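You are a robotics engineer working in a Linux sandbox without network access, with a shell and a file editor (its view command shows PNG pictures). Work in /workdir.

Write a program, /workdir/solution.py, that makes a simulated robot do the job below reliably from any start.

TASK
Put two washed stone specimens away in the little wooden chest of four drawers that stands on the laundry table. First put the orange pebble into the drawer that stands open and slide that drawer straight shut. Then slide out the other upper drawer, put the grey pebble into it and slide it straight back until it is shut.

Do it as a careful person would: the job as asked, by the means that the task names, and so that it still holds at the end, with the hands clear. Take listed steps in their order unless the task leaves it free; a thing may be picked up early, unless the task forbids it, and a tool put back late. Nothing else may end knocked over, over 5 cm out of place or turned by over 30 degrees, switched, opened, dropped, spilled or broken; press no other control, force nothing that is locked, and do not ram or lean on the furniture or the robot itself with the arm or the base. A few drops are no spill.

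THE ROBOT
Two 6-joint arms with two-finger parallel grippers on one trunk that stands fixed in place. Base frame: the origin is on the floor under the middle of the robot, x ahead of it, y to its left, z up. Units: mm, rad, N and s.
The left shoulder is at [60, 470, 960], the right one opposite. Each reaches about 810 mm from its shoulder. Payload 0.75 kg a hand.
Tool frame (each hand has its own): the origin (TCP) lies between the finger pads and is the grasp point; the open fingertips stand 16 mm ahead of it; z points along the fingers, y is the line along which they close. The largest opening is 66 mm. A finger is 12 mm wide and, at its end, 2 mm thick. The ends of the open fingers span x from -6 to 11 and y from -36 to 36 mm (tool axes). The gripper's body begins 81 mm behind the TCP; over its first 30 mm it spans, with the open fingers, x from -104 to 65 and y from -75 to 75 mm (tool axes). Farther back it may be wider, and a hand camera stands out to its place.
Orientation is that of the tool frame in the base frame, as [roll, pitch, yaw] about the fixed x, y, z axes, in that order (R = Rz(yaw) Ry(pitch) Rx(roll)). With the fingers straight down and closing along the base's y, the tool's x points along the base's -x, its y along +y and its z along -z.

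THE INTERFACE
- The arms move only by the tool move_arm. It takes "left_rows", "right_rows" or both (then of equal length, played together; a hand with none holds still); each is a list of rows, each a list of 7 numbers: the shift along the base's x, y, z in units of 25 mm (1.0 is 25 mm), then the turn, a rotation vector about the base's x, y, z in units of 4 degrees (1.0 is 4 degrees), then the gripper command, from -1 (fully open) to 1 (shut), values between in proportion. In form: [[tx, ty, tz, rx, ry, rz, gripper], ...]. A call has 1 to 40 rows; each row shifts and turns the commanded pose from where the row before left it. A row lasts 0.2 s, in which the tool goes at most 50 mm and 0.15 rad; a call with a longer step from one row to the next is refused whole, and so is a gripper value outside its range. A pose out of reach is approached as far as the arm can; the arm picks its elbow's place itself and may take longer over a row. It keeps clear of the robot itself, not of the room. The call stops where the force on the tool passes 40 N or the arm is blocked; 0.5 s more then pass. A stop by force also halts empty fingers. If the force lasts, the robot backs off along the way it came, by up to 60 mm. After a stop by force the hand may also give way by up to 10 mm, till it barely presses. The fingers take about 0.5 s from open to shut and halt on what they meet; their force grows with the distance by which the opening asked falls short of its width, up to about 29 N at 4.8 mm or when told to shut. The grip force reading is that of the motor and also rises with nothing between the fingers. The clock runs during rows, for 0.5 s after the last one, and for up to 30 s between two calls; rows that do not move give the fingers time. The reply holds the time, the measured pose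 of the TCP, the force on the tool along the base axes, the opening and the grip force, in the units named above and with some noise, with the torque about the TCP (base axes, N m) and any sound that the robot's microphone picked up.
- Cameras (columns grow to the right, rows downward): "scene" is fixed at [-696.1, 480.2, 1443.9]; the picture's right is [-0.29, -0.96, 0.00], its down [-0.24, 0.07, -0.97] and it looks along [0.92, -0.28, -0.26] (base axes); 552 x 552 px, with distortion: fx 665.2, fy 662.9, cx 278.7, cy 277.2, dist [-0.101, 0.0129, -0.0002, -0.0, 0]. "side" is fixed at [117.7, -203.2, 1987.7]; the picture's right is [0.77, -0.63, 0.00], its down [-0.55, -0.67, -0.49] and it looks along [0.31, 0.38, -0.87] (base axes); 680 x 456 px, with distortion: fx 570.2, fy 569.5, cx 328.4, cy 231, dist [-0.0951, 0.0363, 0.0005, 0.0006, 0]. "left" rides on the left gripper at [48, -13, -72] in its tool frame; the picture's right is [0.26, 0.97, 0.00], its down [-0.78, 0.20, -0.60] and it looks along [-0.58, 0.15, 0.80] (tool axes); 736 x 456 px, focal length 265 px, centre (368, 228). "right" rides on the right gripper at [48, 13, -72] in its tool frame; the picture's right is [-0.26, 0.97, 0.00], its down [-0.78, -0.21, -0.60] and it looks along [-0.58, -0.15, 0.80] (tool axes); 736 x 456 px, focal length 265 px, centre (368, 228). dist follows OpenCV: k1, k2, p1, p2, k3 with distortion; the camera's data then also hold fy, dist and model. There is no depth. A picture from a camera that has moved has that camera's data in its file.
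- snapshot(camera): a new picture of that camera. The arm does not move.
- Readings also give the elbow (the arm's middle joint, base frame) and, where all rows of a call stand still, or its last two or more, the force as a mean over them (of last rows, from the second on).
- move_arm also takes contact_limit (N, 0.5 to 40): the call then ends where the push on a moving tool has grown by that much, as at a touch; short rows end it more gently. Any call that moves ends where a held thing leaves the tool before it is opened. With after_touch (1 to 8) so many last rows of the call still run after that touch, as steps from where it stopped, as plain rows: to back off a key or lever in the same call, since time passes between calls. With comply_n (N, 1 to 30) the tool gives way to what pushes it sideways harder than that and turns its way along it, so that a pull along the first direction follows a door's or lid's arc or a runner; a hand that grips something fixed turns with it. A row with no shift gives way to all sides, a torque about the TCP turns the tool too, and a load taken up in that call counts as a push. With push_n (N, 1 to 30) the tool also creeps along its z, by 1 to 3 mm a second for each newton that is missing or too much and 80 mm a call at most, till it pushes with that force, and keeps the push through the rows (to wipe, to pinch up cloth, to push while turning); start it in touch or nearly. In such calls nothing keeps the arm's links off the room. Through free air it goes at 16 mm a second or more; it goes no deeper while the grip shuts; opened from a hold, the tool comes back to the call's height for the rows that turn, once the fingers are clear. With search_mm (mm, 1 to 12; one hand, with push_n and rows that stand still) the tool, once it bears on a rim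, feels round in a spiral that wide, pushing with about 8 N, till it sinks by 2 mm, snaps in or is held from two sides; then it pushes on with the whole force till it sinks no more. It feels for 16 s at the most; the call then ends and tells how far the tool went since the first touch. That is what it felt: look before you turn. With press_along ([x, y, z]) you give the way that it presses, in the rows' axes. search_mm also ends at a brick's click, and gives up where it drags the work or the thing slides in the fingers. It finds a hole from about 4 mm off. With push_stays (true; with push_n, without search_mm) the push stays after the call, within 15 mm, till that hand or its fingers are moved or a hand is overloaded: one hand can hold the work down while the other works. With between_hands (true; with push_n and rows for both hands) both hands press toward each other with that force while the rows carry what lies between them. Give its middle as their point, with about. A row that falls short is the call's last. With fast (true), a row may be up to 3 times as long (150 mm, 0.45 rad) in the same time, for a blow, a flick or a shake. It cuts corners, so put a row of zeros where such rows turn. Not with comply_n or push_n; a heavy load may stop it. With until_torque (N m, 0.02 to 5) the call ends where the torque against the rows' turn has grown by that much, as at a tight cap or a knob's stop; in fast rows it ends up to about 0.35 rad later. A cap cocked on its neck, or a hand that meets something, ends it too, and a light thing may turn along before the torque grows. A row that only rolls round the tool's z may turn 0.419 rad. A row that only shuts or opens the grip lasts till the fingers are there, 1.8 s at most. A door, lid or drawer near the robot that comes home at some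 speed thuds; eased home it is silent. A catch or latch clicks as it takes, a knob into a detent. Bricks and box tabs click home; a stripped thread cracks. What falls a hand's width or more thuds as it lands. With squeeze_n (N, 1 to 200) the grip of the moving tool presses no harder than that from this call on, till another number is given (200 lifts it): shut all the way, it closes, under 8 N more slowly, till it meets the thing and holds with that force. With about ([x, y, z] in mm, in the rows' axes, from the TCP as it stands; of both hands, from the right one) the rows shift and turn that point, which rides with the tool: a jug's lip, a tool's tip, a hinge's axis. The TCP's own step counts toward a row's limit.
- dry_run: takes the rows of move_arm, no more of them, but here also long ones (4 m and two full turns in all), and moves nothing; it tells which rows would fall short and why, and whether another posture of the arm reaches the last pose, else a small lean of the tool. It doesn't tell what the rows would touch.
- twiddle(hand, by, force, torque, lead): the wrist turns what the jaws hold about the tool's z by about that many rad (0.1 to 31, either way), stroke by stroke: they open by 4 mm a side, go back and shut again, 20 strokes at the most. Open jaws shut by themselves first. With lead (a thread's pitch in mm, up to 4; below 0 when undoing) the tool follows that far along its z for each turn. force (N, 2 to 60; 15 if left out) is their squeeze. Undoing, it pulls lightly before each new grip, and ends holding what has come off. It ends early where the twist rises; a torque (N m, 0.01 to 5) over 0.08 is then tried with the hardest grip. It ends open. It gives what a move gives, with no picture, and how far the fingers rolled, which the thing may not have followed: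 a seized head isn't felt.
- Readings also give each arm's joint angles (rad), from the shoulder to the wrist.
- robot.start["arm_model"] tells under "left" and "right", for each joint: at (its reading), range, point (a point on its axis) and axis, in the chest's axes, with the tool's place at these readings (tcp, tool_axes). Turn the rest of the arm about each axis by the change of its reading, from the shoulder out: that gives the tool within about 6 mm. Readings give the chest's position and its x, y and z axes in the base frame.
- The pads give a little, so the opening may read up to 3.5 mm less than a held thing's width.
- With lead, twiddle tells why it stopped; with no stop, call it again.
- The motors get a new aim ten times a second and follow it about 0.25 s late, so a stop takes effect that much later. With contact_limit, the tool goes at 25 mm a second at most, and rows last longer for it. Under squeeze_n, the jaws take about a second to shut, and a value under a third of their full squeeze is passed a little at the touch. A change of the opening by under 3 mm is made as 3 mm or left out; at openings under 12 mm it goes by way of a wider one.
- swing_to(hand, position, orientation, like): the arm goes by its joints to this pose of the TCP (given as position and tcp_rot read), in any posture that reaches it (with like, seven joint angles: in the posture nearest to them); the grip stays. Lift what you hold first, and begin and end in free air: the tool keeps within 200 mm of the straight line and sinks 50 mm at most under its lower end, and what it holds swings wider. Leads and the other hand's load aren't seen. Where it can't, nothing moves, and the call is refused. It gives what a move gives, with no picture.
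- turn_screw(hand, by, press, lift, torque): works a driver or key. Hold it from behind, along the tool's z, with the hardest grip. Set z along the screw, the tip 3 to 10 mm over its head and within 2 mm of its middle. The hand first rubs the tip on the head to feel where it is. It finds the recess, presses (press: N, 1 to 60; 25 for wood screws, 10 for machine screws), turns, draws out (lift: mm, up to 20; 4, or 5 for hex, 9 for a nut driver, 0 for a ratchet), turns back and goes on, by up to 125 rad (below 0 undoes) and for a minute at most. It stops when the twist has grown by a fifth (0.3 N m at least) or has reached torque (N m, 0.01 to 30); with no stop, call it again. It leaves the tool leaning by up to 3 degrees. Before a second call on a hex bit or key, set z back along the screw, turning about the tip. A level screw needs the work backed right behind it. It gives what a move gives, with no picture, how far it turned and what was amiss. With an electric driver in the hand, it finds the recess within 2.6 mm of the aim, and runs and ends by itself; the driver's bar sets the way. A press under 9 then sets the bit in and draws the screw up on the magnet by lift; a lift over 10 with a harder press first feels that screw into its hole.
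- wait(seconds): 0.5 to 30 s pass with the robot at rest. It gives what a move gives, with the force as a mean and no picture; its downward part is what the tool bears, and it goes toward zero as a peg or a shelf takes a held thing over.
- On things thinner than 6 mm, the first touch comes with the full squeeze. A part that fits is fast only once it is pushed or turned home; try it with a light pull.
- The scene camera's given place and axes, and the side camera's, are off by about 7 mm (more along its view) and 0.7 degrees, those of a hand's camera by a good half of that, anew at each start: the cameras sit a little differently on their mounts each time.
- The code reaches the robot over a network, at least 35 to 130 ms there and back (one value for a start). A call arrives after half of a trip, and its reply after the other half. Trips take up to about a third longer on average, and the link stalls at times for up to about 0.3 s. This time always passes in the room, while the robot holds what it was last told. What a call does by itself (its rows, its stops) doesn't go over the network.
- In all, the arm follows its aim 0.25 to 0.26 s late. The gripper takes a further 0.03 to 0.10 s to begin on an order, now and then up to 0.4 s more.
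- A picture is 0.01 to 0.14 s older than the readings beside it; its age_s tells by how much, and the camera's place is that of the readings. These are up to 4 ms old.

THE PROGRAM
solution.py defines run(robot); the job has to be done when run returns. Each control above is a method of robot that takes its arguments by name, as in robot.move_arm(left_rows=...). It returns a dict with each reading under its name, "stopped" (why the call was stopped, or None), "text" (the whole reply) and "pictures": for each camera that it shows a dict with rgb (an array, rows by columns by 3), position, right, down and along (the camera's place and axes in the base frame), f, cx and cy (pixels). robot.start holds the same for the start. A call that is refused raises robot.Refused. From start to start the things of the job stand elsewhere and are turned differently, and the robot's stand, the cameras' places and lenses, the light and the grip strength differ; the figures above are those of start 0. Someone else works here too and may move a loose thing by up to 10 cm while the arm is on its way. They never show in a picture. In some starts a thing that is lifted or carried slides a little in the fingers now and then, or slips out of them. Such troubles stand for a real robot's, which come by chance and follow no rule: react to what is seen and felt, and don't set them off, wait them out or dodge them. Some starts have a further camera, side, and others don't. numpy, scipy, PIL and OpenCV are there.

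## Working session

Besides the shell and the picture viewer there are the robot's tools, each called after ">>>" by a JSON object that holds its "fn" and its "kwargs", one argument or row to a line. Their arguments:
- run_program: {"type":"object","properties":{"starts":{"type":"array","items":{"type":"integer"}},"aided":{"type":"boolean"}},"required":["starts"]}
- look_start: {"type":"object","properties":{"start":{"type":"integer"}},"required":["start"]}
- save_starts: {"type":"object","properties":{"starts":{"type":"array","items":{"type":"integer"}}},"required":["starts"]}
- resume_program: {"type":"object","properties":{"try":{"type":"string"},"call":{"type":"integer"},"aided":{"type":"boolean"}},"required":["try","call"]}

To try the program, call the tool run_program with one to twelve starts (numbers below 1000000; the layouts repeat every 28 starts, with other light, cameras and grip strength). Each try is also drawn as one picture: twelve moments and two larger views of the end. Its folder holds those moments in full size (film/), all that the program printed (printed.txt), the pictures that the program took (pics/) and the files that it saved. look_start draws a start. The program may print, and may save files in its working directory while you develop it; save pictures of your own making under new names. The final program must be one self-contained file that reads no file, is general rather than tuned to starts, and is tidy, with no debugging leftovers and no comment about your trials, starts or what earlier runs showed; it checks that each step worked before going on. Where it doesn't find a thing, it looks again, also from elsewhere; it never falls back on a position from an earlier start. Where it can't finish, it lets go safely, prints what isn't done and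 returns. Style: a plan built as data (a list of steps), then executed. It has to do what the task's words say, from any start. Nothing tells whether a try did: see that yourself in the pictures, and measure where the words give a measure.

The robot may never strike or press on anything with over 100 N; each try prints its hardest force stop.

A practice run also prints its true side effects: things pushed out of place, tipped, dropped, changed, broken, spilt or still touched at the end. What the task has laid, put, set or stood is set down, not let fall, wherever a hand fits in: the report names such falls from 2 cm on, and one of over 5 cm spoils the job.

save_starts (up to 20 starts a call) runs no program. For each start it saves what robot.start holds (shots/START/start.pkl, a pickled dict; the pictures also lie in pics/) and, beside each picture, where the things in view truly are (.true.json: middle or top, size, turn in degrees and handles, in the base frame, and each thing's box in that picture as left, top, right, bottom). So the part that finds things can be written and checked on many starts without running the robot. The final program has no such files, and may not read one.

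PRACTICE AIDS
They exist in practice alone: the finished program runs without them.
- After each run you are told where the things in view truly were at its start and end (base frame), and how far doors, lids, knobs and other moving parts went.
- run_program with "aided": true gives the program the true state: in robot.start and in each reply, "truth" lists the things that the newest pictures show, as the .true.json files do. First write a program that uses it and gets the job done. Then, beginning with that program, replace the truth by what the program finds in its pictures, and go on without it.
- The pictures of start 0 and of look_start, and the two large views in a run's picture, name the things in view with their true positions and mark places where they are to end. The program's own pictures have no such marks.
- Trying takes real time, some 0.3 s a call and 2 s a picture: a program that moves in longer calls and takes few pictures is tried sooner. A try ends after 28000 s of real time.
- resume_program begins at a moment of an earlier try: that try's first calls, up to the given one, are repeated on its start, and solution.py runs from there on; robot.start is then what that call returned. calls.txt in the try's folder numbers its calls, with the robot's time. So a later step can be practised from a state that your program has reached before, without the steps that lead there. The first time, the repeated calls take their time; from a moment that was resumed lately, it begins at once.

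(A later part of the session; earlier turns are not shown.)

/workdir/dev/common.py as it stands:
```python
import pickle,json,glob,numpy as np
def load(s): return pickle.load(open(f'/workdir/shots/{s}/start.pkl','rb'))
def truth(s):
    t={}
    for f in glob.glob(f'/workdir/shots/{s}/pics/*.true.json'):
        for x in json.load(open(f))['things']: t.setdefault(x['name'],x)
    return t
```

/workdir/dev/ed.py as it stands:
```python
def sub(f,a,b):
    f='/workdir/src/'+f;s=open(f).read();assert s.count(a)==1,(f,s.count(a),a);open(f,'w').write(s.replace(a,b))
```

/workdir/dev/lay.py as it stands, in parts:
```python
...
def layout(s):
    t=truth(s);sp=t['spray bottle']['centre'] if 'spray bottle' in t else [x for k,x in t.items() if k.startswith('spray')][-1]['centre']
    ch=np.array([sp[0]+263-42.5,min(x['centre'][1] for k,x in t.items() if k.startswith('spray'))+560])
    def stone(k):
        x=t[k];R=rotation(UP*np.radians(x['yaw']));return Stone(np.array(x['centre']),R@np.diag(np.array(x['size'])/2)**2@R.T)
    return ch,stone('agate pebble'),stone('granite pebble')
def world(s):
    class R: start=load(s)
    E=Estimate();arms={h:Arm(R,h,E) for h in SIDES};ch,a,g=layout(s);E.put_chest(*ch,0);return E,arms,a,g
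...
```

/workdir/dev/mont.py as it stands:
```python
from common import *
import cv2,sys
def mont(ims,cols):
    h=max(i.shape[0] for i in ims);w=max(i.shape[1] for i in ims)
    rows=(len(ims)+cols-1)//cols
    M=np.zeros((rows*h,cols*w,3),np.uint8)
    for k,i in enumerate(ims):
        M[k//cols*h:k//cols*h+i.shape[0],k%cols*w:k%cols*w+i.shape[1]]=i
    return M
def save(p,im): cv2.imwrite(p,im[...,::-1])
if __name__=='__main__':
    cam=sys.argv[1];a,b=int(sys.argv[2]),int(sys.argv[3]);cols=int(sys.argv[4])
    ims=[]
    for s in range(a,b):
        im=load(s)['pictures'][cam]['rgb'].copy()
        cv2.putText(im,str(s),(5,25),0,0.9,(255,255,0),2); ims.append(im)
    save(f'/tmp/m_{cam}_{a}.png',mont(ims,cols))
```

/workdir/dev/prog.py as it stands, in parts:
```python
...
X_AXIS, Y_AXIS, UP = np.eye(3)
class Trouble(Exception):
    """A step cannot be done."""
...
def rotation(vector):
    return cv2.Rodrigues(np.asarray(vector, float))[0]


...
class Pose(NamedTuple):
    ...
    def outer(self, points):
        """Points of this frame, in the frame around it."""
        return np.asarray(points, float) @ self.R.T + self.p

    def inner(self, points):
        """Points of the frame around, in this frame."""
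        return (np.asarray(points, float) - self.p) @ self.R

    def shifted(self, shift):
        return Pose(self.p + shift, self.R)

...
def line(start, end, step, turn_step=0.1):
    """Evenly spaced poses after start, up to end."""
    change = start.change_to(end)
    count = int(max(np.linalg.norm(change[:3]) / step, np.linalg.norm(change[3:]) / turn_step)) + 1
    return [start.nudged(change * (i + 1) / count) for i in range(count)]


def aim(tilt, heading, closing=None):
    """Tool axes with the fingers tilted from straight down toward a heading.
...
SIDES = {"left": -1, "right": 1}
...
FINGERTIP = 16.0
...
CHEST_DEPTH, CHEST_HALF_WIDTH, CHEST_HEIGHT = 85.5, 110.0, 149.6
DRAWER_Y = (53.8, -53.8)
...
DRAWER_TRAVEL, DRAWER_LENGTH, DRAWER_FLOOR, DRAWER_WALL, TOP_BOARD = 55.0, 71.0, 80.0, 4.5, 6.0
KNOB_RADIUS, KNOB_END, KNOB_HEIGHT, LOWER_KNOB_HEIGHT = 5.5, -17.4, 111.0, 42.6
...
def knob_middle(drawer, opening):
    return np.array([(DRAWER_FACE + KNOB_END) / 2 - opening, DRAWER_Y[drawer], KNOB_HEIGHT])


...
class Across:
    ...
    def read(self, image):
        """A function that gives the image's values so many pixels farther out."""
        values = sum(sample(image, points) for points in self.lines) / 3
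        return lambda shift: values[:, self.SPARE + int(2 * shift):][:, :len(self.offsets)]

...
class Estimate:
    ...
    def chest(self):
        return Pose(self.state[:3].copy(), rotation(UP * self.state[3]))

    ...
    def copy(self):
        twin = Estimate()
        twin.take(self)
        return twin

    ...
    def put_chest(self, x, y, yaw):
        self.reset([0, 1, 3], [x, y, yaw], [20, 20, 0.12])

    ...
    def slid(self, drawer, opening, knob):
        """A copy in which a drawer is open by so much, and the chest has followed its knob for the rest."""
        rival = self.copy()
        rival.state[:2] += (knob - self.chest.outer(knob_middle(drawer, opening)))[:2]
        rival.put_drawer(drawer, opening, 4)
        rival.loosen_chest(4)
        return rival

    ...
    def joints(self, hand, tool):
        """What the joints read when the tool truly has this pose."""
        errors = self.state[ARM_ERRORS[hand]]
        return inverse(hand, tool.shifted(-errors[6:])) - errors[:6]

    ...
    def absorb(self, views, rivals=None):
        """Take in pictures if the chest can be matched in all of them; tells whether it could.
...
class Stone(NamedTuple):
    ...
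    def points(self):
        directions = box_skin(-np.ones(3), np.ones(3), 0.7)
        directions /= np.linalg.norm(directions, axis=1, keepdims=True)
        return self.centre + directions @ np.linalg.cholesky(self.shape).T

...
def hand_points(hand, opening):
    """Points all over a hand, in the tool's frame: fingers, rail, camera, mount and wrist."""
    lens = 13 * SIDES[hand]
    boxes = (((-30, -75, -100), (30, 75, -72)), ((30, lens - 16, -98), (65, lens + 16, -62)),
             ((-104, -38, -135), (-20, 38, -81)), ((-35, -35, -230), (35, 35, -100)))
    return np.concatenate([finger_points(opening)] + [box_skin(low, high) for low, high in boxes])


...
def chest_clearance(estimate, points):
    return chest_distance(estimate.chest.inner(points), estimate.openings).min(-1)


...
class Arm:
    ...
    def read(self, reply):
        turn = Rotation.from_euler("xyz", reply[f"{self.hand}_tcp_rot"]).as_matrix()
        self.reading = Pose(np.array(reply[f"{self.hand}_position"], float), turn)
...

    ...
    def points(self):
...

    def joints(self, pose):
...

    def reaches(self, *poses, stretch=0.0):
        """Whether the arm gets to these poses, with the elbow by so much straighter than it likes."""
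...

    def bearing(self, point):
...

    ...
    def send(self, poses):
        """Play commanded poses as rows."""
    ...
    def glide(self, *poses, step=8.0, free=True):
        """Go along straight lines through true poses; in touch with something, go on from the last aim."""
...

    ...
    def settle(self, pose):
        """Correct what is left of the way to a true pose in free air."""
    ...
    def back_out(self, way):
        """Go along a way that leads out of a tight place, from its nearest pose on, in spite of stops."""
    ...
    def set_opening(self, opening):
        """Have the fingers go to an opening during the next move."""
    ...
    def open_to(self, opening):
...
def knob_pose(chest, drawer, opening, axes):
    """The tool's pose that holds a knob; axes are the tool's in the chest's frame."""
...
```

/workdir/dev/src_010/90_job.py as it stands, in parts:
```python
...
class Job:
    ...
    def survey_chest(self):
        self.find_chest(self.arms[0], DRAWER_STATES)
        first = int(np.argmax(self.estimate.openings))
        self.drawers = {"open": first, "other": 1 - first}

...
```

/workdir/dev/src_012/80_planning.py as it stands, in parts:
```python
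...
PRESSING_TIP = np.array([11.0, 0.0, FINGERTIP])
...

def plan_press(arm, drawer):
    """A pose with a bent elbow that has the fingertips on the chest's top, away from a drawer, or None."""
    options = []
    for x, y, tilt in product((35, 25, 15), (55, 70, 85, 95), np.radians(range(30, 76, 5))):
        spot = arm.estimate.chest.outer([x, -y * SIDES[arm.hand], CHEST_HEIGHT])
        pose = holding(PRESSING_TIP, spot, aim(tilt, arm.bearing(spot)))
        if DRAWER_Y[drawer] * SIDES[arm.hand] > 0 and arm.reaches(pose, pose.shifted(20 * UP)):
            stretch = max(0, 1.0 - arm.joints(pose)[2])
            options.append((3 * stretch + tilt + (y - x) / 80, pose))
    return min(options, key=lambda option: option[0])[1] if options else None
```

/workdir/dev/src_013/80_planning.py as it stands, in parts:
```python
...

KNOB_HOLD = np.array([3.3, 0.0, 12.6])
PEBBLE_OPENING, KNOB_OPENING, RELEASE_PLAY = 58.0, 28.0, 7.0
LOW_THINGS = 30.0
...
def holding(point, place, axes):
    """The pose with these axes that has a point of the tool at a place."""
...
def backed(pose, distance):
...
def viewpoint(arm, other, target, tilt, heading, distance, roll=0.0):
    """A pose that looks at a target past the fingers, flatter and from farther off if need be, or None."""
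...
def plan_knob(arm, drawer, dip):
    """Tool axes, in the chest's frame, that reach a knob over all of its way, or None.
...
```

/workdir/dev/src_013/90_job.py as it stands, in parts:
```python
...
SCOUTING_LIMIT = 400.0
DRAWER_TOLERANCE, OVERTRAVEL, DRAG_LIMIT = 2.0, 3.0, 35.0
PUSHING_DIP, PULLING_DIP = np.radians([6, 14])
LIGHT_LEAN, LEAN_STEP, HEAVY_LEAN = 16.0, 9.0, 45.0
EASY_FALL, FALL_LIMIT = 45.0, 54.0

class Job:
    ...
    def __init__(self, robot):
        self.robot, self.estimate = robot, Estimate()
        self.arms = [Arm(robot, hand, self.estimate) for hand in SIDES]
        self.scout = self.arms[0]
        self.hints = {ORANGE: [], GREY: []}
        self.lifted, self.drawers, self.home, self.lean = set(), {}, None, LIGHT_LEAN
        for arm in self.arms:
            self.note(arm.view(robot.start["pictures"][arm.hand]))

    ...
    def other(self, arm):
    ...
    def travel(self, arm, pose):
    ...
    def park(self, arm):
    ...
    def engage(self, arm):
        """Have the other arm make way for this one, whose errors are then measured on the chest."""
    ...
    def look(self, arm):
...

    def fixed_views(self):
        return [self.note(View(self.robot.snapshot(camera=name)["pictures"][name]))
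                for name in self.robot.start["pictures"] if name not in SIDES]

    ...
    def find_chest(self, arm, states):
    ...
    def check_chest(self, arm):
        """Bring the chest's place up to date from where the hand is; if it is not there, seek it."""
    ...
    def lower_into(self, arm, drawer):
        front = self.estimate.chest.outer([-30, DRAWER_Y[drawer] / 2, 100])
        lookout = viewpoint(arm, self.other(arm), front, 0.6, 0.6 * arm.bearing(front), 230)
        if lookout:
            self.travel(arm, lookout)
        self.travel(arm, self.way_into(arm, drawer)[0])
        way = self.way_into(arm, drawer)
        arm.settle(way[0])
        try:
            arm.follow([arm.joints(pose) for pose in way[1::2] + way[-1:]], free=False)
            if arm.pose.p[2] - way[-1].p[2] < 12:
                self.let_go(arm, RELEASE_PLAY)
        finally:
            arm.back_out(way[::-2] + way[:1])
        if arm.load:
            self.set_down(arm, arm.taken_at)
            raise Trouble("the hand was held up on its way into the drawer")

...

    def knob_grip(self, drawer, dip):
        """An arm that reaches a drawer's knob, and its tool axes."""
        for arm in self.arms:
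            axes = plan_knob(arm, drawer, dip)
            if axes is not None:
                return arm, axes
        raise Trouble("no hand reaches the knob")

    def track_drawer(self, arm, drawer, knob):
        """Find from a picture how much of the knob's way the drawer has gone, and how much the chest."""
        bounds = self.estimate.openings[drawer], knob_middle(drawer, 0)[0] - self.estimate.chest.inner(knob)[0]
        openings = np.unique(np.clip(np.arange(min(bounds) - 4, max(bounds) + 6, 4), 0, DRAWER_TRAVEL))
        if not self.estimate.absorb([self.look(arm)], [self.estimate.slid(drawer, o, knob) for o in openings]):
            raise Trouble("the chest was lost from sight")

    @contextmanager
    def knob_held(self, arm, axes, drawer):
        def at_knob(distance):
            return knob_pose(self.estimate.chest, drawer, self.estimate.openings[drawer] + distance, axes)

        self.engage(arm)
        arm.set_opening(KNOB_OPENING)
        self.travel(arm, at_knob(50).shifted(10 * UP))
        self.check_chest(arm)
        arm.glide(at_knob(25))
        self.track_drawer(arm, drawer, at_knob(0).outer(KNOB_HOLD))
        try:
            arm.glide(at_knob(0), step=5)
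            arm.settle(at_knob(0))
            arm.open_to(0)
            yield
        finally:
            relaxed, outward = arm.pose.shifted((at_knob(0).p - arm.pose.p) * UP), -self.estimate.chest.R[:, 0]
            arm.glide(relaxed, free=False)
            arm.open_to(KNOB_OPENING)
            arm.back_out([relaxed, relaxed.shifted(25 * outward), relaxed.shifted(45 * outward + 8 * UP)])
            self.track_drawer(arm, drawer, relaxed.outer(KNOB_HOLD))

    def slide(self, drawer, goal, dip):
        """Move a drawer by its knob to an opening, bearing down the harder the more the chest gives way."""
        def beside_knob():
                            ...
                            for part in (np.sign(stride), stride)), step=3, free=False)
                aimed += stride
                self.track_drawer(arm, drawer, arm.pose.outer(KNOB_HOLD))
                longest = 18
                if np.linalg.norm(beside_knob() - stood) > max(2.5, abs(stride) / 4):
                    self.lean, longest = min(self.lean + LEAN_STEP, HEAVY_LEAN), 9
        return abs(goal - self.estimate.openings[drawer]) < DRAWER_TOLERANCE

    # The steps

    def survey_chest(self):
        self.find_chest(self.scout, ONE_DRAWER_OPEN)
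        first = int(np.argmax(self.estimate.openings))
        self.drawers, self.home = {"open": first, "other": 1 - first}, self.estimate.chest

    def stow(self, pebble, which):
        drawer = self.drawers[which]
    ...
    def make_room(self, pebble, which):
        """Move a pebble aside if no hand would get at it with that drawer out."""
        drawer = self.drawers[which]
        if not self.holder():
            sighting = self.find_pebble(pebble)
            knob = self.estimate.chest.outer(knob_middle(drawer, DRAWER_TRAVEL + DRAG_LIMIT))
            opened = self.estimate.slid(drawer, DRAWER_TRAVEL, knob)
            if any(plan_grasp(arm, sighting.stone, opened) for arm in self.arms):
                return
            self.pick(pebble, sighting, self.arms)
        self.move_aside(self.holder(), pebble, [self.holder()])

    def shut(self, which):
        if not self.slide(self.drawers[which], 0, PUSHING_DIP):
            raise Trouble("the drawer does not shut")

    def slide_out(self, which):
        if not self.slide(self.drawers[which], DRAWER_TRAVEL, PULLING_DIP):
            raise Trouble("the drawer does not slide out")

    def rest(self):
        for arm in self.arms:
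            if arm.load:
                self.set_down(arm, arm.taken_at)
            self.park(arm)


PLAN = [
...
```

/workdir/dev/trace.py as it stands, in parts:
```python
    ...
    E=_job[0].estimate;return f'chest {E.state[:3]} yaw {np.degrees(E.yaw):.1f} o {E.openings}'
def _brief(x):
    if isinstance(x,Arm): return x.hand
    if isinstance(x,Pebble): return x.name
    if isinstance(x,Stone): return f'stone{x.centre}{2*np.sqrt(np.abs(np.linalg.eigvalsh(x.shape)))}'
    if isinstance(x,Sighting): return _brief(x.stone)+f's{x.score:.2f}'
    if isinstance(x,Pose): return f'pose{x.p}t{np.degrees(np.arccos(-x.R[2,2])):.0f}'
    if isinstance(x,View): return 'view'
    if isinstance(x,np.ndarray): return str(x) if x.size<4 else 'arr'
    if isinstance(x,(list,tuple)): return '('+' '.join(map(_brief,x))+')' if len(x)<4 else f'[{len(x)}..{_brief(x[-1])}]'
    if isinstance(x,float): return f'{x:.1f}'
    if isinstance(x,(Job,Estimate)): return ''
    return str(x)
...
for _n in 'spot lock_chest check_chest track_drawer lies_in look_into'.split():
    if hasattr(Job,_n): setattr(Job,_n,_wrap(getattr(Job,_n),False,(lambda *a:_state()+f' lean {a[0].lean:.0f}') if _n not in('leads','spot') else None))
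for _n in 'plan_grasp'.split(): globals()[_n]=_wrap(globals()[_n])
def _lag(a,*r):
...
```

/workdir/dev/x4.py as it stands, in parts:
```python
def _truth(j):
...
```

```bash
cd /workdir/runs && for s in 69 9 18 19 10 20; do echo == $s; awk '/> shut/{p=1} /> make_room/{p=0} p' 013_start$s/trace.txt | grep "track_drawer" | sed 's/=> None//; s/track_drawer  left//; s/follow left touch//' | cut -c12-120 | head -24; done
```

```text
== 69
]   -  1 [ 542.2  129.4 1010.6]  chest [609.2 179.  899.5] yaw -3.9 o [-0.2 54.5] lean 16
]   -  1 [ 552.5  128.2 1011. ]  chest [609.4 178.8 899.5] yaw -4.3 o [-0.2 44.6] lean 16
]   !  1 [ 568.1  127.2 1010.7] Trouble('the chest was lost from sight')
]   -  1 [ 568.1  127.2 1010.8]  chest [608.8 179.3 899.5] yaw -4.1 o [-0.2 28.6] lean 16
]   -  1 [ 567.   128.1 1010.5]  chest [608.7 179.1 899.6] yaw -4.0 o [-0.2 28.4] lean 16
]   -  1 [ 576.   127.9 1010.6]  chest [608.9 179.1 899.6] yaw -4.5 o [-0.2 20.1] lean 16
]   !  1 [ 587.   126.8 1010.9] Trouble('the chest was lost from sight')
]   -  1 [ 587.   126.8 1010.9]  chest [608.6 179.2 899.6] yaw -3.9 o [-0.2  9.4] lean 16
]   -  1 [ 586.   126.7 1010.6]  chest [608.9 179.3 899.6] yaw -4.1 o [-0.2  9.6] lean 16
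]   !  1 [ 592.4  126.3 1010.8] Trouble('the chest was lost from sight')
]   -  1 [ 592.4  126.3 1010.9]  chest [608.2 179.5 899.7] yaw -4.1 o [-0.2  2. ] lean 16
]   -  1 [ 592.8  126.6 1010.7]  chest [608.  179.6 899.7] yaw -4.2 o [-0.2  2.3] lean 16
]   !  1 [ 596.8  125.3 1010.7] Trouble('the chest was lost from sight')
]   -  1 [ 596.8  125.3 1011. ]  chest [608.8 179.  899.7] yaw -4.0 o [-0.2  0. ] lean 16
]   -  1 [ 595.3  125.9 1010.7]  chest [608.7 179.  899.7] yaw -4.0 o [-0.2 -0.1] lean 16
]   -  1 [ 595.1  126.8 1010.8]  chest [608.5 179.4 899.8] yaw -4.2 o [-0.2  0.3] lean 16
]   -  0 [ 532.8  239.8 1010.8]  chest [593.9 184.1 899.8] yaw -1.8 o [54.3 -0.3] lean 25
]   -  0 [ 543.2  239.7 1010.3]  chest [594.4 184.1 899.7] yaw -1.8 o [43.9 -0.3] lean 25
]   -  0 [ 558.5  238.9 1010.5]  chest [593.9 184.2 899.7] yaw -1.8 o [27.2 -0.3] lean 25
]   -  0 [ 573.3  238.4 1010.4]  chest [594.1 184.2 899.7] yaw -1.8 o [13.9 -0.3] lean 25
]   -  0 [ 588.5  237.8 1010.6]  chest [594.9 184.  899.8] yaw -1.9 o [-0.3 -0.3] lean 25
]   -  0 [ 588.5  237.8 1011.4]  chest [595.3 183.7 899.8] yaw -1.9 o [ 0.4 -0.3] lean 25
== 9
]   -  1 [ 560.4   69.8 1012.3]  chest [623.9 123.6 901.2] yaw 0.6 o [-0.4 54.5] lean 16
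]   -  1 [ 570.2   68.9 1012.1]  chest [623.8 123.4 901.2] yaw 0.5 o [-0.4 43.9] lean 16
]   -  1 [ 585.2   69.  1012.1]  chest [623.9 123.3 901.1] yaw 0.5 o [-0.4 28.7] lean 16
]   -  1 [ 600.7   68.8 1011.8]  chest [623.7 123.  901.1] yaw 0.6 o [-0.4 12.9] lean 16
]   -  1 [ 616.7   67.9 1011.7]  chest [625.4 122.4 901. ] yaw 0.5 o [-0.4 -0.5] lean 16
]   -  1 [ 616.7   67.8 1012.3]  chest [624.6 122.1 901. ] yaw 0.9 o [-0.3 -0.3] lean 16
== 18
]   -  1 [ 515.   121.5 1011.5]  chest [578.7 175.7 900.5] yaw 0.4 o [-0.3 54.5] lean 16
]   -  1 [ 525.   120.9 1012.4]  chest [578.6 175.2 900.4] yaw -0.1 o [-0.3 43.8] lean 16
]   -  1 [ 540.4  120.7 1012.2]  chest [578.9 175.1 900.4] yaw -0.2 o [-0.3 28.6] lean 16
]   -  1 [ 556.6  120.9 1012.1]  chest [578.9 175.3 900.4] yaw -0.2 o [-0.3 12.6] lean 16
]   !  1 [ 570.8  120.1 1011.9] Trouble('the chest was lost from sight')
]   -  1 [ 570.8  120.1 1011.7]  chest [578.6 175.5 900.4] yaw 0.3 o [-0.3 -0.3] lean 16
]   -  1 [ 569.6  121.6 1011.5]  chest [578.8 175.4 900.5] yaw 0.2 o [-0.3  0.2] lean 16
]   -  1 [ 568.9  122.5 1011.5]  chest [577.8 175.9 900.5] yaw 0.2 o [-0.3 -0.2] lean 16
]   -  0 [ 504.   231.  1011.2]  chest [568.1 178.7 900.2] yaw 1.5 o [53.8 -0.1] lean 16
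]   -  0 [ 515.4  230.7 1011.7]  chest [568.2 178.5 900.1] yaw 1.5 o [41.9 -0.1] lean 16
]   -  0 [ 530.2  231.1 1011.8]  chest [568.  178.3 900.1] yaw 1.5 o [27.2 -0.1] lean 16
]   -  0 [ 544.6  231.4 1011.7]  chest [568.2 178.5 900.1] yaw 1.5 o [13.1 -0.1] lean 16
]   -  0 [ 558.9  231.4 1011.4]  chest [569.  178.4 900.1] yaw 1.5 o [-0.5 -0.1] lean 16
]   -  0 [ 559.   231.4 1011.6]  chest [569.2 178.4 900.1] yaw 1.3 o [ 0.6 -0.1] lean 16
== 19
]   -  1 [ 563.6   65.1 1011.2]  chest [627.1 118.8 900.1] yaw 0.1 o [-0.4 54. ] lean 16
]   -  1 [ 571.7   62.9 1010.7]  chest [627.  117.6 900. ] yaw 0.1 o [-0.4 46. ] lean 16
]   -  1 [ 588.5   62.5 1010.4]  chest [627.2 118.4 900. ] yaw 0.2 o [-0.4 29.7] lean 16
]   -  1 [ 602.8   62.8 1010.3]  chest [627.5 117.9 899.9] yaw -0.0 o [-0.4 15.3] lean 16
]   !  1 [ 612.2   62.7 1010. ] Trouble('the chest was lost from sight')
]   -  1 [ 612.2   62.7 1011.2]  chest [625.7 118.3 899.9] yaw 0.2 o [-0.3  5.7] lean 16
]   -  1 [ 610.8   64.4 1010.9]  chest [625.8 118.2 899.9] yaw 0.1 o [-0.3  5.9] lean 16
]   !  1 [ 618.    63.1 1010.3] Trouble('the chest was lost from sight')
]   -  1 [ 618.    63.1 1011.2]  chest [625.9 117.6 899.9] yaw 0.3 o [-0.3 -0.2] lean 16
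]   -  1 [ 616.8   63.5 1010.9]  chest [626.2 117.3 899.9] yaw 0.2 o [-0.3  0.1] lean 16
]   -  1 [ 617.    63.  1010.9]  chest [623.6 117.3 899.9] yaw 0.0 o [-0.3  0.1] lean 16
]   -  0 [ 549.6  173.7 1011. ]  chest [613.8 121.4 900. ] yaw 1.0 o [54.2 -0.5] lean 25
]   -  0 [ 559.2  174.1 1010. ]  chest [613.7 121.3 900. ] yaw 1.0 o [43.  -0.5] lean 25
]   -  0 [ 574.9  174.5 1009.9]  chest [613.7 121.5 900. ] yaw 1.0 o [28.2 -0.5] lean 25
]   -  0 [ 590.3  174.7 1010. ]  chest [613.5 121.3 900. ] yaw 1.0 o [13.1 -0.5] lean 25
]   -  0 [ 605.7  173.9 1009.9]  chest [615.8 120.3 900. ] yaw 0.9 o [-0.  -0.5] lean 25
]   -  0 [ 605.7  173.9 1011.6]  chest [615.3 120.2 900. ] yaw 1.0 o [ 0.8 -0.5] lean 25
== 10
]   -  1 [ 504.    62.8 1011. ]  chest [567.9 117.1 899.9] yaw -0.3 o [-0.3 54.8] lean 16
]   -  1 [ 513.5   63.7 1010.5]  chest [567.6 116.7 899.8] yaw -0.3 o [-0.3 44.3] lean 16
]   -  1 [ 529.3   63.3 1010.6]  chest [567.9 116.8 899.8] yaw -0.4 o [-0.3 28.9] lean 16
]   -  1 [ 544.8   63.6 1010.2]  chest [567.8 116.4 899.8] yaw -0.4 o [-0.3 13.2] lean 16
]   -  1 [ 560.5   61.5 1010.2]  chest [570.5 114.7 899.8] yaw -0.3 o [-0.3 -0.5] lean 16
]   -  1 [ 560.6   61.5 1011.1]  chest [569.  114.8 899.8] yaw 0.5 o [-0.3  0.9] lean 16
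]   -  0 [ 490.   171.5 1011.1]  chest [554.7 119.7 900.1] yaw 1.6 o [53.9  0.3] lean 25
]   -  0 [ 500.   171.6 1010. ]  chest [555.5 119.7 900.1] yaw 1.6 o [44.7  0.3] lean 25
]   -  0 [ 516.8  172.  1010.2]  chest [555.5 119.6 900.1] yaw 1.6 o [27.9  0.3] lean 25
]   -  0 [ 531.8  172.3 1010.3]  chest [555.1 119.5 900.2] yaw 1.6 o [13.8  0.3] lean 25
]   -  0 [ 547.4  172.3 1010.4]  chest [556.5 119.  900.2] yaw 1.5 o [-0.4  0.3] lean 25
]   -  0 [ 547.4  172.3 1011.8]  chest [556.3 118.8 900.2] yaw 1.6 o [0.7 0.3] lean 25
== 20
]   -  1 [ 504.    15.7 1011.3]  chest [568.2  69.4 900.3] yaw 0.3 o [-0.4 54.5] lean 16
]   -  1 [ 514.    15.5 1012.5]  chest [568.   69.2 900.3] yaw -0.1 o [-0.4 44.1] lean 16
]   -  1 [ 528.7   15.5 1012.3]  chest [568.   68.9 900.3] yaw -0.2 o [-0.4 29.4] lean 16
]   -  1 [ 545.4   15.5 1012.4]  chest [568.2  69.5 900.3] yaw -0.1 o [-0.4 13.1] lean 16
]   -  1 [ 559.8   14.8 1012.5]  chest [568.6  68.9 900.3] yaw -0.0 o [-0.4 -0.4] lean 16
]   -  1 [ 559.9   14.8 1011.6]  chest [568.5  68.6 900.4] yaw 0.3 o [-0.4  1.2] lean 16
```

```bash
cd /workdir/dev && cat > t20.py <<'E'
from lay import *
np.set_printoptions(precision=2,suppress=True)
from collections import Counter
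L={}
for s in range(28): L.setdefault(tuple(layout(s)[0].round()),[]).append(s)
for k,v in sorted(L.items()):
    E,arms,a,g=world(v[0]);A=arms['left'];print(k,v)
    for dr in(0,1):
      for sw in (0,15):
        o=''
        for roll in(1,-1):
            ax=aim(np.pi/2-.17,-np.radians(sw))@rotation(UP*roll*np.pi/2)
            o+=f' roll{roll} '+' '.join(str(A.joints(knob_pose(E.chest,dr,x,ax))[2:]) for x in(-12,105))
        print('   ',dr,sw,o)
E
python3 t20.py
```

```text
(np.float64(570.0), np.float64(70.0)) [1, 5, 8, 11, 14, 15, 17, 20, 23, 25, 26, 27]
    0 0  roll1 [ 1.56 -1.79  0.87  0.52] [ 1.87 -1.73  1.08  0.63] roll-1 [ 1.58 -1.8   0.86 -2.61] [ 1.9  -1.74  1.07 -2.5 ]
    0 15  roll1 [ 1.73 -2.18  0.61  0.8 ] [ 2.05 -2.05  0.84  0.81] roll-1 [ 1.74 -2.2   0.61 -2.32] [ 2.07 -2.07  0.83 -2.32]
    1 0  roll1 [ 1.02 -1.54  0.96  0.2 ] [ 1.39 -1.57  1.15  0.4 ] roll-1 [ 1.06 -1.56  0.96 -2.92] [ 1.43 -1.58  1.14 -2.73]
    1 15  roll1 [ 1.3  -1.8   0.66  0.42] [ 1.64 -1.81  0.88  0.56] roll-1 [ 1.33 -1.82  0.66 -2.7 ] [ 1.66 -1.83  0.87 -2.56]
(np.float64(570.0), np.float64(120.0)) [0, 2, 3, 7, 10, 12, 22]
    0 0  roll1 [ 1.74 -1.91  0.82  0.64] [ 2.05 -1.81  1.04  0.72] roll-1 [ 1.76 -1.92  0.82 -2.49] [ 2.07 -1.82  1.03 -2.41]
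    0 15  roll1 [ 1.88 -2.37  0.59  0.96] [ 2.21 -2.18  0.81  0.92] roll-1 [ 1.89 -2.39  0.59 -2.16] [ 2.23 -2.21  0.8  -2.21]
    1 0  roll1 [ 1.31 -1.66  0.92  0.36] [ 1.63 -1.64  1.12  0.51] roll-1 [ 1.34 -1.67  0.91 -2.76] [ 1.66 -1.65  1.11 -2.61]
    1 15  roll1 [ 1.52 -1.98  0.64  0.6 ] [ 1.85 -1.92  0.86  0.68] roll-1 [ 1.54 -2.    0.63 -2.52] [ 1.87 -1.94  0.86 -2.44]
(np.float64(570.0), np.float64(170.0)) [4, 6, 16, 18, 24]
    0 0  roll1 [ 1.89 -2.04  0.78  0.76] [ 2.21 -1.91  0.99  0.8 ] roll-1 [ 1.9  -2.06  0.77 -2.37] [ 2.23 -1.93  0.99 -2.33]
    0 15  roll1 [ 2.   -2.58  0.58  1.13] [ 2.35 -2.34  0.77  1.03] roll-1 [ 2.01 -2.61  0.57 -1.98] [ 2.36 -2.37  0.76 -2.09]
    1 0  roll1 [ 1.53 -1.77  0.87  0.5 ] [ 1.84 -1.72  1.08  0.62] roll-1 [ 1.55 -1.78  0.87 -2.63] [ 1.87 -1.73  1.08 -2.51]
    1 15  roll1 [ 1.7  -2.15  0.62  0.77] [ 2.03 -2.03  0.84  0.8 ] roll-1 [ 1.72 -2.18  0.61 -2.35] [ 2.05 -2.05  0.83 -2.33]
(np.float64(620.0), np.float64(20.0)) [21]
    0 0  roll1 [ 1.14 -1.62  0.83  0.27] [ 1.55 -1.68  1.02  0.48] roll-1 [ 1.17 -1.64  0.82 -2.85] [ 1.58 -1.69  1.02 -2.64]
    0 15  roll1 [ 1.36 -1.96  0.54  0.54] [ 1.76 -1.98  0.76  0.69] roll-1 [ 1.38 -1.98  0.53 -2.58] [ 1.78 -2.    0.76 -2.44]
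    1 0  roll1 [ 0.2  -1.28  1.01 -0.28] [ 0.92 -1.48  1.11  0.16] roll-1 [ 0.2  -1.27  1.    2.86] [ 0.98 -1.5   1.1  -2.96]
    1 15  roll1 [ 0.73 -1.44  0.63 -0.03] [ 1.27 -1.69  0.81  0.36] roll-1 [ 0.77 -1.47  0.62 -3.14] [ 1.3  -1.71  0.8  -2.77]
(np.float64(620.0), np.float64(120.0)) [9, 19]
    0 0  roll1 [ 1.56 -1.89  0.74  0.57] [ 1.93 -1.87  0.94  0.69] roll-1 [ 1.58 -1.91  0.73 -2.56] [ 1.96 -1.88  0.94 -2.43]
    0 15  roll1 [ 1.69 -2.39  0.5   0.95] [ 2.08 -2.28  0.71  0.95] roll-1 [ 1.7  -2.42  0.49 -2.17] [ 2.1  -2.3   0.71 -2.18]
    1 0  roll1 [ 1.09 -1.6   0.84  0.24] [ 1.52 -1.67  1.03  0.47] roll-1 [ 1.13 -1.62  0.83 -2.88] [ 1.55 -1.68  1.02 -2.66]
    1 15  roll1 [ 1.33 -1.93  0.54  0.5 ] [ 1.73 -1.96  0.76  0.67] roll-1 [ 1.35 -1.95  0.54 -2.61] [ 1.75 -1.98  0.76 -2.46]
(np.float64(620.0), np.float64(220.0)) [13]
    0 0  roll1 [ 1.83 -2.21  0.65  0.84] [ 2.22 -2.12  0.84  0.89] roll-1 [ 1.84 -2.23  0.64 -2.28] [ 2.24 -2.14  0.84 -2.24]
    0 15  roll1 [ 1.91 -2.88  0.49  1.36] [ 2.32 -2.68  0.66  1.25] roll-1 [ 1.91 -2.92  0.49 -1.75] [ 2.32 -2.72  0.65 -1.87]
    1 0  roll1 [ 1.53 -1.87  0.74  0.55] [ 1.91 -1.85  0.95  0.68] roll-1 [ 1.55 -1.89  0.74 -2.58] [ 1.93 -1.87  0.94 -2.45]
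    1 15  roll1 [ 1.67 -2.36  0.5   0.92] [ 2.06 -2.25  0.72  0.93] roll-1 [ 1.68 -2.39  0.5  -2.2 ] [ 2.08 -2.28  0.71 -2.2 ]
```

```bash
cd /workdir/dev && cat replay.py dv.py; grep -n "check_chest\|lower_into\|lies_in" ../runs/013_start10/trace.txt | cut -c1-150
```

```text
from dv import *
import os
def views_of(run):
    """[(call, hand/camera name, picture, clear, camera Pose, estimate)] using the first survey for calibration"""
    f=f'/workdir/runs/{run}/views.pkl'
    st,L=pickle.load(open(f'/workdir/runs/{run}/log.pkl','rb'))
    class R: start=st
    E=Estimate();arms={h:Arm(R,h,E) for h in SIDES};out=[]
    for c,p in st['pictures'].items(): out.append([0,c,p,arms[c].view(p) if c in SIDES else View(p)])
    for i,(n,k,r) in enumerate(L):
        if not isinstance(r,dict): continue
        if n!='snapshot':
            for a in arms.values(): a.read(r)
            continue
        c=k['camera'];p=r['pictures'][c];out.append([i+1,c,p,arms[c].view(p) if c in SIDES else View(p)])
    V=[o[3] for o in out if o[0] and o[1]=='left'][:3]
    assert E.absorb(V,[E.supposing((*g,0),(0,55)) for g in chest_guesses(V,E,2)])
    return E,out
import sys,pickle,time
sys.path.insert(0,'/workdir/dev')
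from prog import *
import prog
from mont import mont,save
from common import load,truth
np.set_printoptions(linewidth=200,suppress=True,precision=1)
def rpose(r,h): return Pose(np.array(r[h+'_position']),Rotation.from_euler('xyz',r[h+'_tcp_rot']).as_matrix())
def rgb_of(pic):
    rgb=pic['rgb']
    if 'dist' in pic: rgb=cv2.undistort(rgb,np.array([[pic['f'],0,pic['cx']-.5],[0,pic['fy'],pic['cy']-.5],[0,0,1]]),np.array(pic['dist'],float))
    return rgb.copy()
def draw(rgb,v,E):
    im=rgb.copy();m=v.clear==0;im[m]=im[m]*.7+[0,0,50]
    cam=E.camera_at_chest(v)[0];e=chest_edges(v,cam,E.openings,3)
    if e is not None:
        for u,s,o in zip(v.pixels(cam.inner(e.points)),e.sure,e.offset): cv2.circle(im,tuple(u.round().astype(int)),1,(0,255,0) if s and abs(o)<1.5 else (255,0,0),-1)
    return im
def start_views(d,E):
    V={}
    for c,pic in d['pictures'].items():
        v=View(pic)
        if c in SIDES:
            T=rpose(d,c);w=d[c+'_grip_width'];E.mounts[c],g=fit_mount(v,w,T.inverse()@v.camera);v.hand=c;v.q=inverse(c,T);v.g=g
            for sd in(1,-1): v.hide(E.mounts[c].inner(finger_wedge(sd,w,56)));v.hide(E.mounts[c].inner(finger_root(sd,w)))
        V[c]=v
    return V
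def commands(run):
    """yield (hand, qc, q, reply, kwargs) for every motion call"""
    st,L=pickle.load(open(f'/workdir/runs/{run}/log.pkl','rb'));cmd={}
    for n,k,r in L:
        if n=='swing_to': cmd[k['hand']]=Pose(np.array(k['position']),Rotation.from_euler('xyz',k['orientation']).as_matrix())
        if n=='move_arm':
            for h in SIDES:
                if h+'_rows' in k:
                    for row in k[h+'_rows']: cmd[h]=cmd[h].nudged(np.r_[np.array(row[:3])*25,np.radians(row[3:6])*4])
                    yield h,inverse(h,cmd[h]),inverse(h,rpose(r,h)),r,k
10:[ 13    24s] - lies_in  left orange pebble 1 => True chest [568.9 116.2 900.3] yaw -0.1 o [-0.3 54.6] lean 16
23:[ 26    46s]  > lower_into  left 1
25:[ 28    49s]   - check_chest  left => None chest [569.1 116.4 900.1] yaw -0.1 o [-0.3 54.6] lean 16
28:[ 30    52s]   - check_chest  left => None chest [568.9 117.  900. ] yaw 0.0 o [-0.2 54.6] lean 16
32:[ 37    66s]  < lower_into  left 1 => None chest [568.9 117.  900. ] yaw 0.0 o [-0.2 54.6]
35:[ 41    76s]  - lies_in  left orange pebble 1 => True chest [568.8 116.4 900. ] yaw -0.1 o [-0.3 54.6] lean 16
40:[ 44    86s]   - check_chest  left => None chest [568.4 116.4 900. ] yaw -0.2 o [-0.3 54.6] lean 16
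71:[ 66   122s]   - check_chest  left => None chest [568.9 114.7 899.9] yaw 0.5 o [-0.2  0.5] lean 16
105:[ 93   156s]   - check_chest  left => None chest [555.8 118.4 900. ] yaw 1.9 o [54.9  0.4] lean 25
118:[107   184s] - lies_in  left grey pebble 0 => True chest [555.1 119.1 900. ] yaw 1.8 o [54.1  0.3] lean 25
131:[120   216s]  > lower_into  left 0
133:[122   222s]   - check_chest  left => None chest [555.5 119.5 900. ] yaw 1.7 o [54.1  0.3] lean 25
136:[124   226s]   - check_chest  left => None chest [555.4 120.  900. ] yaw 1.7 o [54.2  0.3] lean 25
140:[131   241s]  < lower_into  left 0 => None chest [555.4 120.  900. ] yaw 1.7 o [54.2  0.3]
143:[135   250s]  - lies_in  left grey pebble 0 => True chest [555.7 119.5 900. ] yaw 1.6 o [54.2  0.3] lean 25
148:[138   260s]   - check_chest  left => None chest [555.3 119.6 900.1] yaw 1.7 o [54.2  0.3] lean 25
```

```bash
cd /workdir/dev && cat > e1.py <<'E'
from ed import sub
import re
f='/workdir/src/90_job.py';s=open(f).read()
a=s.index('    def knob_grip(');b=s.index('    # The steps')
s=s[:a]+'''    def knob_grip(self, drawer, dip):
        """An arm that reaches a drawer's knob, and its tool axes."""
        for arm in self.arms:
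            axes = plan_knob(arm, drawer, dip)
            if axes is not None:
                self.engage(arm)
                return arm, axes
        raise Trouble("no hand reaches the knob")

    def measure_drawer(self, arm, drawer, knob):
        """Find how far a drawer is open now that its knob was left at a place, and how the chest has moved."""
        before, openings = self.estimate.copy(), np.linspace(0, DRAWER_TRAVEL, 12)
        places = [before.chest.outer(knob_middle(drawer, opening)) for opening in openings]
        rivals = [before.slid(drawer, opening, place) for opening, place in zip(openings, places)]
        rivals += [before.slid(drawer, opening, knob) for opening, place in zip(openings, places)
                   if 5 < np.linalg.norm(place - knob) < 25]
        self.overlook(arm, drawer)
        if not self.estimate.absorb([self.look(arm)], rivals):
            self.find_chest(arm, [rival.openings for rival in rivals[:len(openings):2]])
        self.dragged += before.chest.inner(self.estimate.chest.p)[0]

    @contextmanager
    def knob_held(self, arm, axes, drawer):
        def at_knob(distance):
            return knob_pose(self.estimate.chest, drawer, self.estimate.openings[drawer] + distance, axes)

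        arm.set_opening(KNOB_OPENING)
        self.travel(arm, at_knob(50).shifted(10 * UP))
        self.check_chest(arm)
        try:
            arm.glide(at_knob(25), at_knob(0), step=6)
            arm.settle(at_knob(0))
            arm.open_to(0)
            yield
        finally:
            relaxed, outward = arm.pose.shifted((at_knob(0).p - arm.pose.p) * UP), -self.estimate.chest.R[:, 0]
            arm.glide(relaxed, free=False)
            arm.open_to(KNOB_OPENING)
            arm.back_out([relaxed, relaxed.shifted(25 * outward), relaxed.shifted(45 * outward + 8 * UP)])
            self.measure_drawer(arm, drawer, relaxed.outer(KNOB_HOLD))

    def move_knob(self, arm, axes, drawer, way, lean):
        """Move a knob so far out or in, bearing down by aiming so far below it; tells if the chest stayed upright."""
        def aim_at(part):
            pose = knob_pose(self.estimate.chest, drawer, self.estimate.openings[drawer] + part, axes)
            arm.glide(pose.shifted(-lean * UP), step=3, free=False)
            return self.estimate.chest.R.T @ (taken.p - arm.pose.p)

        with self.knob_held(arm, axes, drawer):
            taken, lag = arm.pose, 0.0
            parts = np.r_[np.sign(way), np.linspace(0, way, int(abs(way) / 8) + 2)[1:]]
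            for last, part in zip(np.r_[0, parts], parts):
                if not KNOB_RADIUS < arm.opening < 3 * KNOB_RADIUS:
                    raise Trouble("the fingers do not hold the knob")
                gone, _, sunk = aim_at(part + lag)
                if way > 0 and sunk > TIPPING:
                    aim_at(last - sunk)
                    return False
                lag = np.clip(part + lag - gone, -4, 4)
        return True

    def slide(self, arm, axes, drawer, goal):
        """Move a drawer toward an opening: a short way first, to see that the light chest stays where it is."""
        lean, stride = LEAN, TRIAL_STRIDE
        for _ in range(7):
            opening = self.estimate.openings[drawer]
            if abs(goal - opening) < DRAWER_TOLERANCE or self.dragged * np.sign(opening - goal) > DRAG_LIMIT:
                return
            way = np.clip((goal or -OVERTRAVEL) - opening, -stride, stride)
            if not self.move_knob(arm, axes, drawer, way, lean):
                lean, stride = 0.8 * lean, TRIAL_STRIDE
            elif (self.estimate.openings[drawer] - opening) / way < 0.6:
                lean, stride = 1.3 * lean, TRIAL_STRIDE
            else:
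                stride = DRAWER_TRAVEL

    @contextmanager
    def chest_steadied(self, helper, drawer):
        """Have a hand press on the chest's top, if it gets there."""
        if plan_press(helper, drawer):
            self.engage(helper)
        pose = plan_press(helper, drawer)
        if pose is None:
            self.park(helper)
            yield
            return
        above = backed(pose, 25).shifted(30 * UP)
        helper.set_opening(KNOB_RADIUS * 3)
        self.travel(helper, above)
        try:
            helper.glide(pose.shifted(14 * UP), pose.shifted(3 * UP), step=5)
            helper.send(line(helper.command, helper.command.shifted(-PRESS * UP), 4))
            yield
        finally:
            helper.back_out([pose, pose.shifted(15 * UP), above])

'''+s[b:]
a=s.index('    def shut(');b=s.index('    def rest(')
s=s[:a]+'''    def shut(self, which):
        drawer = self.drawers[which]
        self.slide(*self.knob_grip(drawer, PUSHING_DIP), drawer, 0)
        if self.estimate.openings[drawer] > DRAWER_TOLERANCE:
            raise Trouble("the drawer does not shut")

    def slide_out(self, which):
        drawer = self.drawers[which]
        arm, axes = self.knob_grip(drawer, PULLING_DIP)
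        with self.chest_steadied(self.other(arm), drawer):
            self.slide(arm, axes, drawer, DRAWER_TRAVEL)
        if self.estimate.openings[drawer] < LEAST_OPENING:
            raise Trouble("the drawer does not slide out")

'''+s[b:]
open(f,'w').write(s)
J='90_job.py'
sub(J,'''DRAWER_TOLERANCE, OVERTRAVEL, DRAG_LIMIT = 2.0, 3.0, 35.0
PUSHING_DIP, PULLING_DIP = np.radians([6, 14])
LIGHT_LEAN, LEAN_STEP, HEAVY_LEAN = 16.0, 9.0, 45.0
''','''DRAWER_TOLERANCE, OVERTRAVEL, LEAST_OPENING = 2.5, 2.5, 42.0
TRIAL_STRIDE, DRAG_LIMIT, TIPPING = 15.0, 28.0, 2.5
PUSHING_DIP, PULLING_DIP = np.radians([6, 14])
LEAN, PRESS = 16.0, 40.0
''')
sub(J,"self.lifted, self.drawers, self.home, self.lean = set(), {}, None, LIGHT_LEAN","self.lifted, self.drawers, self.dragged = set(), {}, 0.0")
sub(J,'''self.drawers, self.home = {"open": first, "other": 1 - first}, self.estimate.chest''','''self.drawers = {"open": first, "other": 1 - first}''')
sub(J,'''        front = self.estimate.chest.outer([-30, DRAWER_Y[drawer] / 2, 100])
        lookout = viewpoint(arm, self.other(arm), front, 0.6, 0.6 * arm.bearing(front), 230)
        if lookout:
            self.travel(arm, lookout)
''','''        self.overlook(arm, drawer)
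''')
sub(J,'''    def fixed_views(self):''','''    def overlook(self, arm, drawer):
        """Go to where the hand's camera sees a drawer and the chest from above."""
        front = self.estimate.chest.outer([-30, DRAWER_Y[drawer] / 2, 100])
        lookout = viewpoint(arm, self.other(arm), front, 0.6, 0.6 * arm.bearing(front), 230)
        if lookout:
            self.travel(arm, lookout)

    def fixed_views(self):''')
sub(J,"DRAWER_TRAVEL + DRAG_LIMIT))","DRAWER_TRAVEL + 20))")
P='80_planning.py'
sub(P,"KNOB_HOLD = np.array([3.3, 0.0, 12.6])\nPEBBLE_OPENING, KNOB_OPENING, RELEASE_PLAY = 58.0, 28.0, 7.0","KNOB_HOLD, PRESSING_TIP = np.array([3.3, 0.0, 11.5]), np.array([9.0, 0.0, FINGERTIP])\nPEBBLE_OPENING, KNOB_OPENING, RELEASE_PLAY = 58.0, 26.0, 7.0")
s=open('/workdir/src/'+P).read().rstrip()+'''


def plan_press(arm, drawer):
    """A pose that has the fingertips on the near corner of the chest's top, away from a drawer, or None."""
    side = SIDES[arm.hand]
    for stretch, inset, tilt in product((-0.3, -0.05), (30, 17), np.radians(range(30, 81, 5))):
        spot = arm.estimate.chest.outer([inset, (inset - CHEST_HALF_WIDTH) * side, CHEST_HEIGHT])
        pose = holding(PRESSING_TIP, spot, aim(tilt, arm.bearing(spot)))
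        if DRAWER_Y[drawer] * side > 0 and arm.reaches(pose, pose.shifted(20 * UP), stretch=stretch):
            return pose
    return None


'''
open('/workdir/src/'+P,'w').write(s)
E
python3 e1.py && python3 build.py && cat > t21.py <<'E'
from lay import *
for s in (1,0,4,21,9,13):
    E,arms,a,g=world(s);A=arms['right'];o=f'{s} {E.chest.p[:2].round()}'
    for dx in (0,8,16):
        c=layout(s)[0];E.put_chest(c[0]+dx,c[1]+dx/2,0);P=plan_press(A,0)
        if P:
            pts=A.points();pts=pts[pts[:,2]<-10]
            o+=f' | t{tilt(P):.0f} q2 {A.joints(P)[2]:.2f} in {E.chest.inner(P.outer(PRESSING_TIP))[0]:.0f} clr {chest_clearance(E,P.outer(hand_points("right",16)[hand_points("right",16)[:,2]<-15])):.0f}'
        else: o+=' | none'
    print(o)
E
python3 t21.py
```

```text
1 [570.  70.] | t60 q2 1.07 in 17 clr 17 | t65 q2 1.12 in 17 clr 15 | t65 q2 1.06 in 17 clr 15
0 [570. 120.] | t70 q2 0.89 in 30 clr 6 | t65 q2 0.85 in 17 clr 16 | t70 q2 0.90 in 17 clr 15
4 [570. 170.] | none | none | none
21 [620.  20.] | t65 q2 1.12 in 17 clr 14 | t65 q2 0.91 in 30 clr 9 | t70 q2 0.95 in 30 clr 6
9 [620. 120.] | none | none | none
13 [620. 220.] | none | none | none
```

```bash
cd /workdir/dev && cat > t22.py <<'E'
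from lay import *
for s in (4,9,13):
    E,arms,a,g=world(s);A=arms['right'];print(s,E.chest.p[:2].round())
    for inset in (17,10):
      o=''
      for t in (70,75,80,85,90,95):
        spot=E.chest.outer([inset,inset-110,CHEST_HEIGHT]);P=holding(PRESSING_TIP,spot,aim(np.radians(t),A.bearing(spot)))
        q=A.joints(P);o+=f' | t{t} q2 {q[2]:.2f} q3 {q[3]:.1f} q4 {q[4]:.2f}'
      print(inset,o)
E
python3 t22.py
```

```text
4 [570. 170.]
17  | t70 q2 0.71 q3 -0.0 q4 0.39 | t75 q2 0.84 q3 0.0 q4 0.21 | t80 q2 0.93 q3 -0.0 q4 0.05 | t85 q2 1.00 q3 -3.1 q4 0.10 | t90 q2 1.04 q3 3.1 q4 0.25 | t95 q2 1.06 q3 3.1 q4 0.38
10  | t70 q2 0.82 q3 0.0 q4 0.34 | t75 q2 0.93 q3 0.0 q4 0.17 | t80 q2 1.01 q3 0.0 q4 0.01 | t85 q2 1.07 q3 3.1 q4 0.14 | t90 q2 1.11 q3 3.1 q4 0.28 | t95 q2 1.14 q3 3.1 q4 0.41
9 [620. 120.]
17  | t70 q2 0.69 q3 -0.0 q4 0.40 | t75 q2 0.82 q3 0.0 q4 0.22 | t80 q2 0.91 q3 -0.0 q4 0.05 | t85 q2 0.98 q3 -3.1 q4 0.10 | t90 q2 1.02 q3 -3.1 q4 0.24 | t95 q2 1.05 q3 -3.1 q4 0.37
10  | t70 q2 0.80 q3 -0.0 q4 0.35 | t75 q2 0.92 q3 -0.0 q4 0.17 | t80 q2 1.00 q3 0.0 q4 0.02 | t85 q2 1.06 q3 -3.1 q4 0.13 | t90 q2 1.10 q3 3.1 q4 0.27 | t95 q2 1.12 q3 -3.1 q4 0.41
13 [620. 220.]
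17  | t70 q2 0.20 q3 -0.0 q4 0.61 | t75 q2 0.20 q3 0.0 q4 0.50 | t80 q2 0.20 q3 0.0 q4 0.39 | t85 q2 0.20 q3 0.0 q4 0.28 | t90 q2 0.20 q3 0.0 q4 0.16 | t95 q2 0.20 q3 0.0 q4 0.04
10  | t70 q2 0.20 q3 0.0 q4 0.62 | t75 q2 0.20 q3 0.0 q4 0.51 | t80 q2 0.20 q3 -0.0 q4 0.39 | t85 q2 0.20 q3 0.0 q4 0.28 | t90 q2 0.20 q3 0.0 q4 0.16 | t95 q2 0.20 q3 -0.0 q4 0.04
```

```bash
cd /workdir/dev && cat > e2.py <<'E'
from ed import sub
P='80_planning.py'
sub(P,'''    for stretch, inset, tilt in product((-0.3, -0.05), (30, 17), np.radians(range(30, 81, 5))):
        spot = arm.estimate.chest.outer([inset, (inset - CHEST_HALF_WIDTH) * side, CHEST_HEIGHT])
        pose = holding(PRESSING_TIP, spot, aim(tilt, arm.bearing(spot)))
        if DRAWER_Y[drawer] * side > 0 and arm.reaches(pose, pose.shifted(20 * UP), stretch=stretch):
''','''    for stretch, inset, swerve, tilt in product((-0.25, -0.1, 0), (25, 18, 12), (0, 0.25),
                                                np.radians(range(30, 79, 3))):
        spot = arm.estimate.chest.outer([inset, (inset - CHEST_HALF_WIDTH) * side, CHEST_HEIGHT])
        pose = holding(PRESSING_TIP, spot, aim(tilt, arm.bearing(spot) - swerve * side))
        if DRAWER_Y[drawer] * side > 0 and arm.reaches(pose, pose.shifted(12 * UP), stretch=stretch):
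''')
sub('90_job.py','helper.set_opening(KNOB_RADIUS * 3)','helper.set_opening(0)')
sub('90_job.py','helper.glide(pose.shifted(14 * UP), pose','helper.glide(pose.shifted(12 * UP), pose')
sub('90_job.py','helper.back_out([pose, pose.shifted(15 * UP), above])','helper.back_out([pose, pose.shifted(12 * UP), above])')
E
python3 e2.py && python3 build.py && sed -i 's/q2 {A.joints(P)\[2\]:.2f}/q2 {A.joints(P)[2]:.2f} q3 {A.joints(P)[3]:.1f}/' t21.py && python3 t21.py
python3 - <<'E'
s=open('/workdir/dev/trace.py').read()
s=s.replace("+f' lean {a[0].lean:.0f}'","+f' dragged {a[0].dragged:.0f}'+_truth()").replace("track_drawer","measure_drawer move_knob").replace("for _n in 'plan_grasp'.split()","for _n in 'plan_grasp plan_press'.split()")
s=s.replace("def _brief(x):","""def _truth():
    t=_job[0].robot.log[-1][2] if _job[0].robot.log else {}
    t=t.get('truth') if isinstance(t,dict) else None
    return ' TRUE '+' '.join(f"{x['name'][13:24]}:{x.get('value',x)}" for x in t if x['name'].startswith('little chest upper')) if t else ''
def _brief(x):""")
open('/workdir/dev/trace.py','w').write(s)
E
python3 - <<'E'
import pickle
st,L=pickle.load(open('/workdir/runs/012_start0/log.pkl','rb'))
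print([x for x in st['truth'] if 'upper' in str(x)][:3])
E
```

```text
1 [570.  70.] | t63 q2 1.06 q3 0.0 in 25 clr 11 | t63 q2 0.99 q3 -0.0 in 25 clr 11 | t66 q2 0.99 q3 0.0 in 25 clr 9
0 [570. 120.] | t78 q2 1.03 q3 -1.4 in 25 clr 2 | t75 q2 0.99 q3 -1.1 in 18 clr 10 | t75 q2 0.99 q3 -1.1 in 12 clr 19
4 [570. 170.] | t72 q2 0.84 q3 0.0 in 12 clr 20 | t72 q2 0.75 q3 -0.0 in 12 clr 20 | none
21 [620.  20.] | t63 q2 0.99 q3 -0.0 in 25 clr 10 | t66 q2 0.99 q3 -0.0 in 25 clr 9 | t69 q2 0.98 q3 -0.0 in 25 clr 7
9 [620. 120.] | t78 q2 0.86 q3 -1.2 in 12 clr 18 | t78 q2 0.77 q3 -1.1 in 12 clr 18 | none
13 [620. 220.] | none | none | none
[{'name': 'upper right drawer of the little chest', 'top': [553.0, 66.0, 980.0], 'size': [84.0, 64.0], 'yaw': -90.0}, {'name': 'little chest upper right drawer', 'centre': [552.0, 66.0, 1001.0], 'handles': [[505.0, 66.0, 1011.0]], 'moves': 'slides', 'axis': [-1.0, 0.0, 0.0], 'now': 55.0, 'shut_open': [0.0, 55.0]}, {'name': 'little chest upper left drawer', 'centre': [607.0, 173.0, 1001.0], 'handles': [[560.0, 173.0, 1011.0]], 'moves': 'slides', 'axis': [-1.0, 0.0, 0.0], 'now': 0.0, 'shut_open': [0.0, 55.0]}]
```

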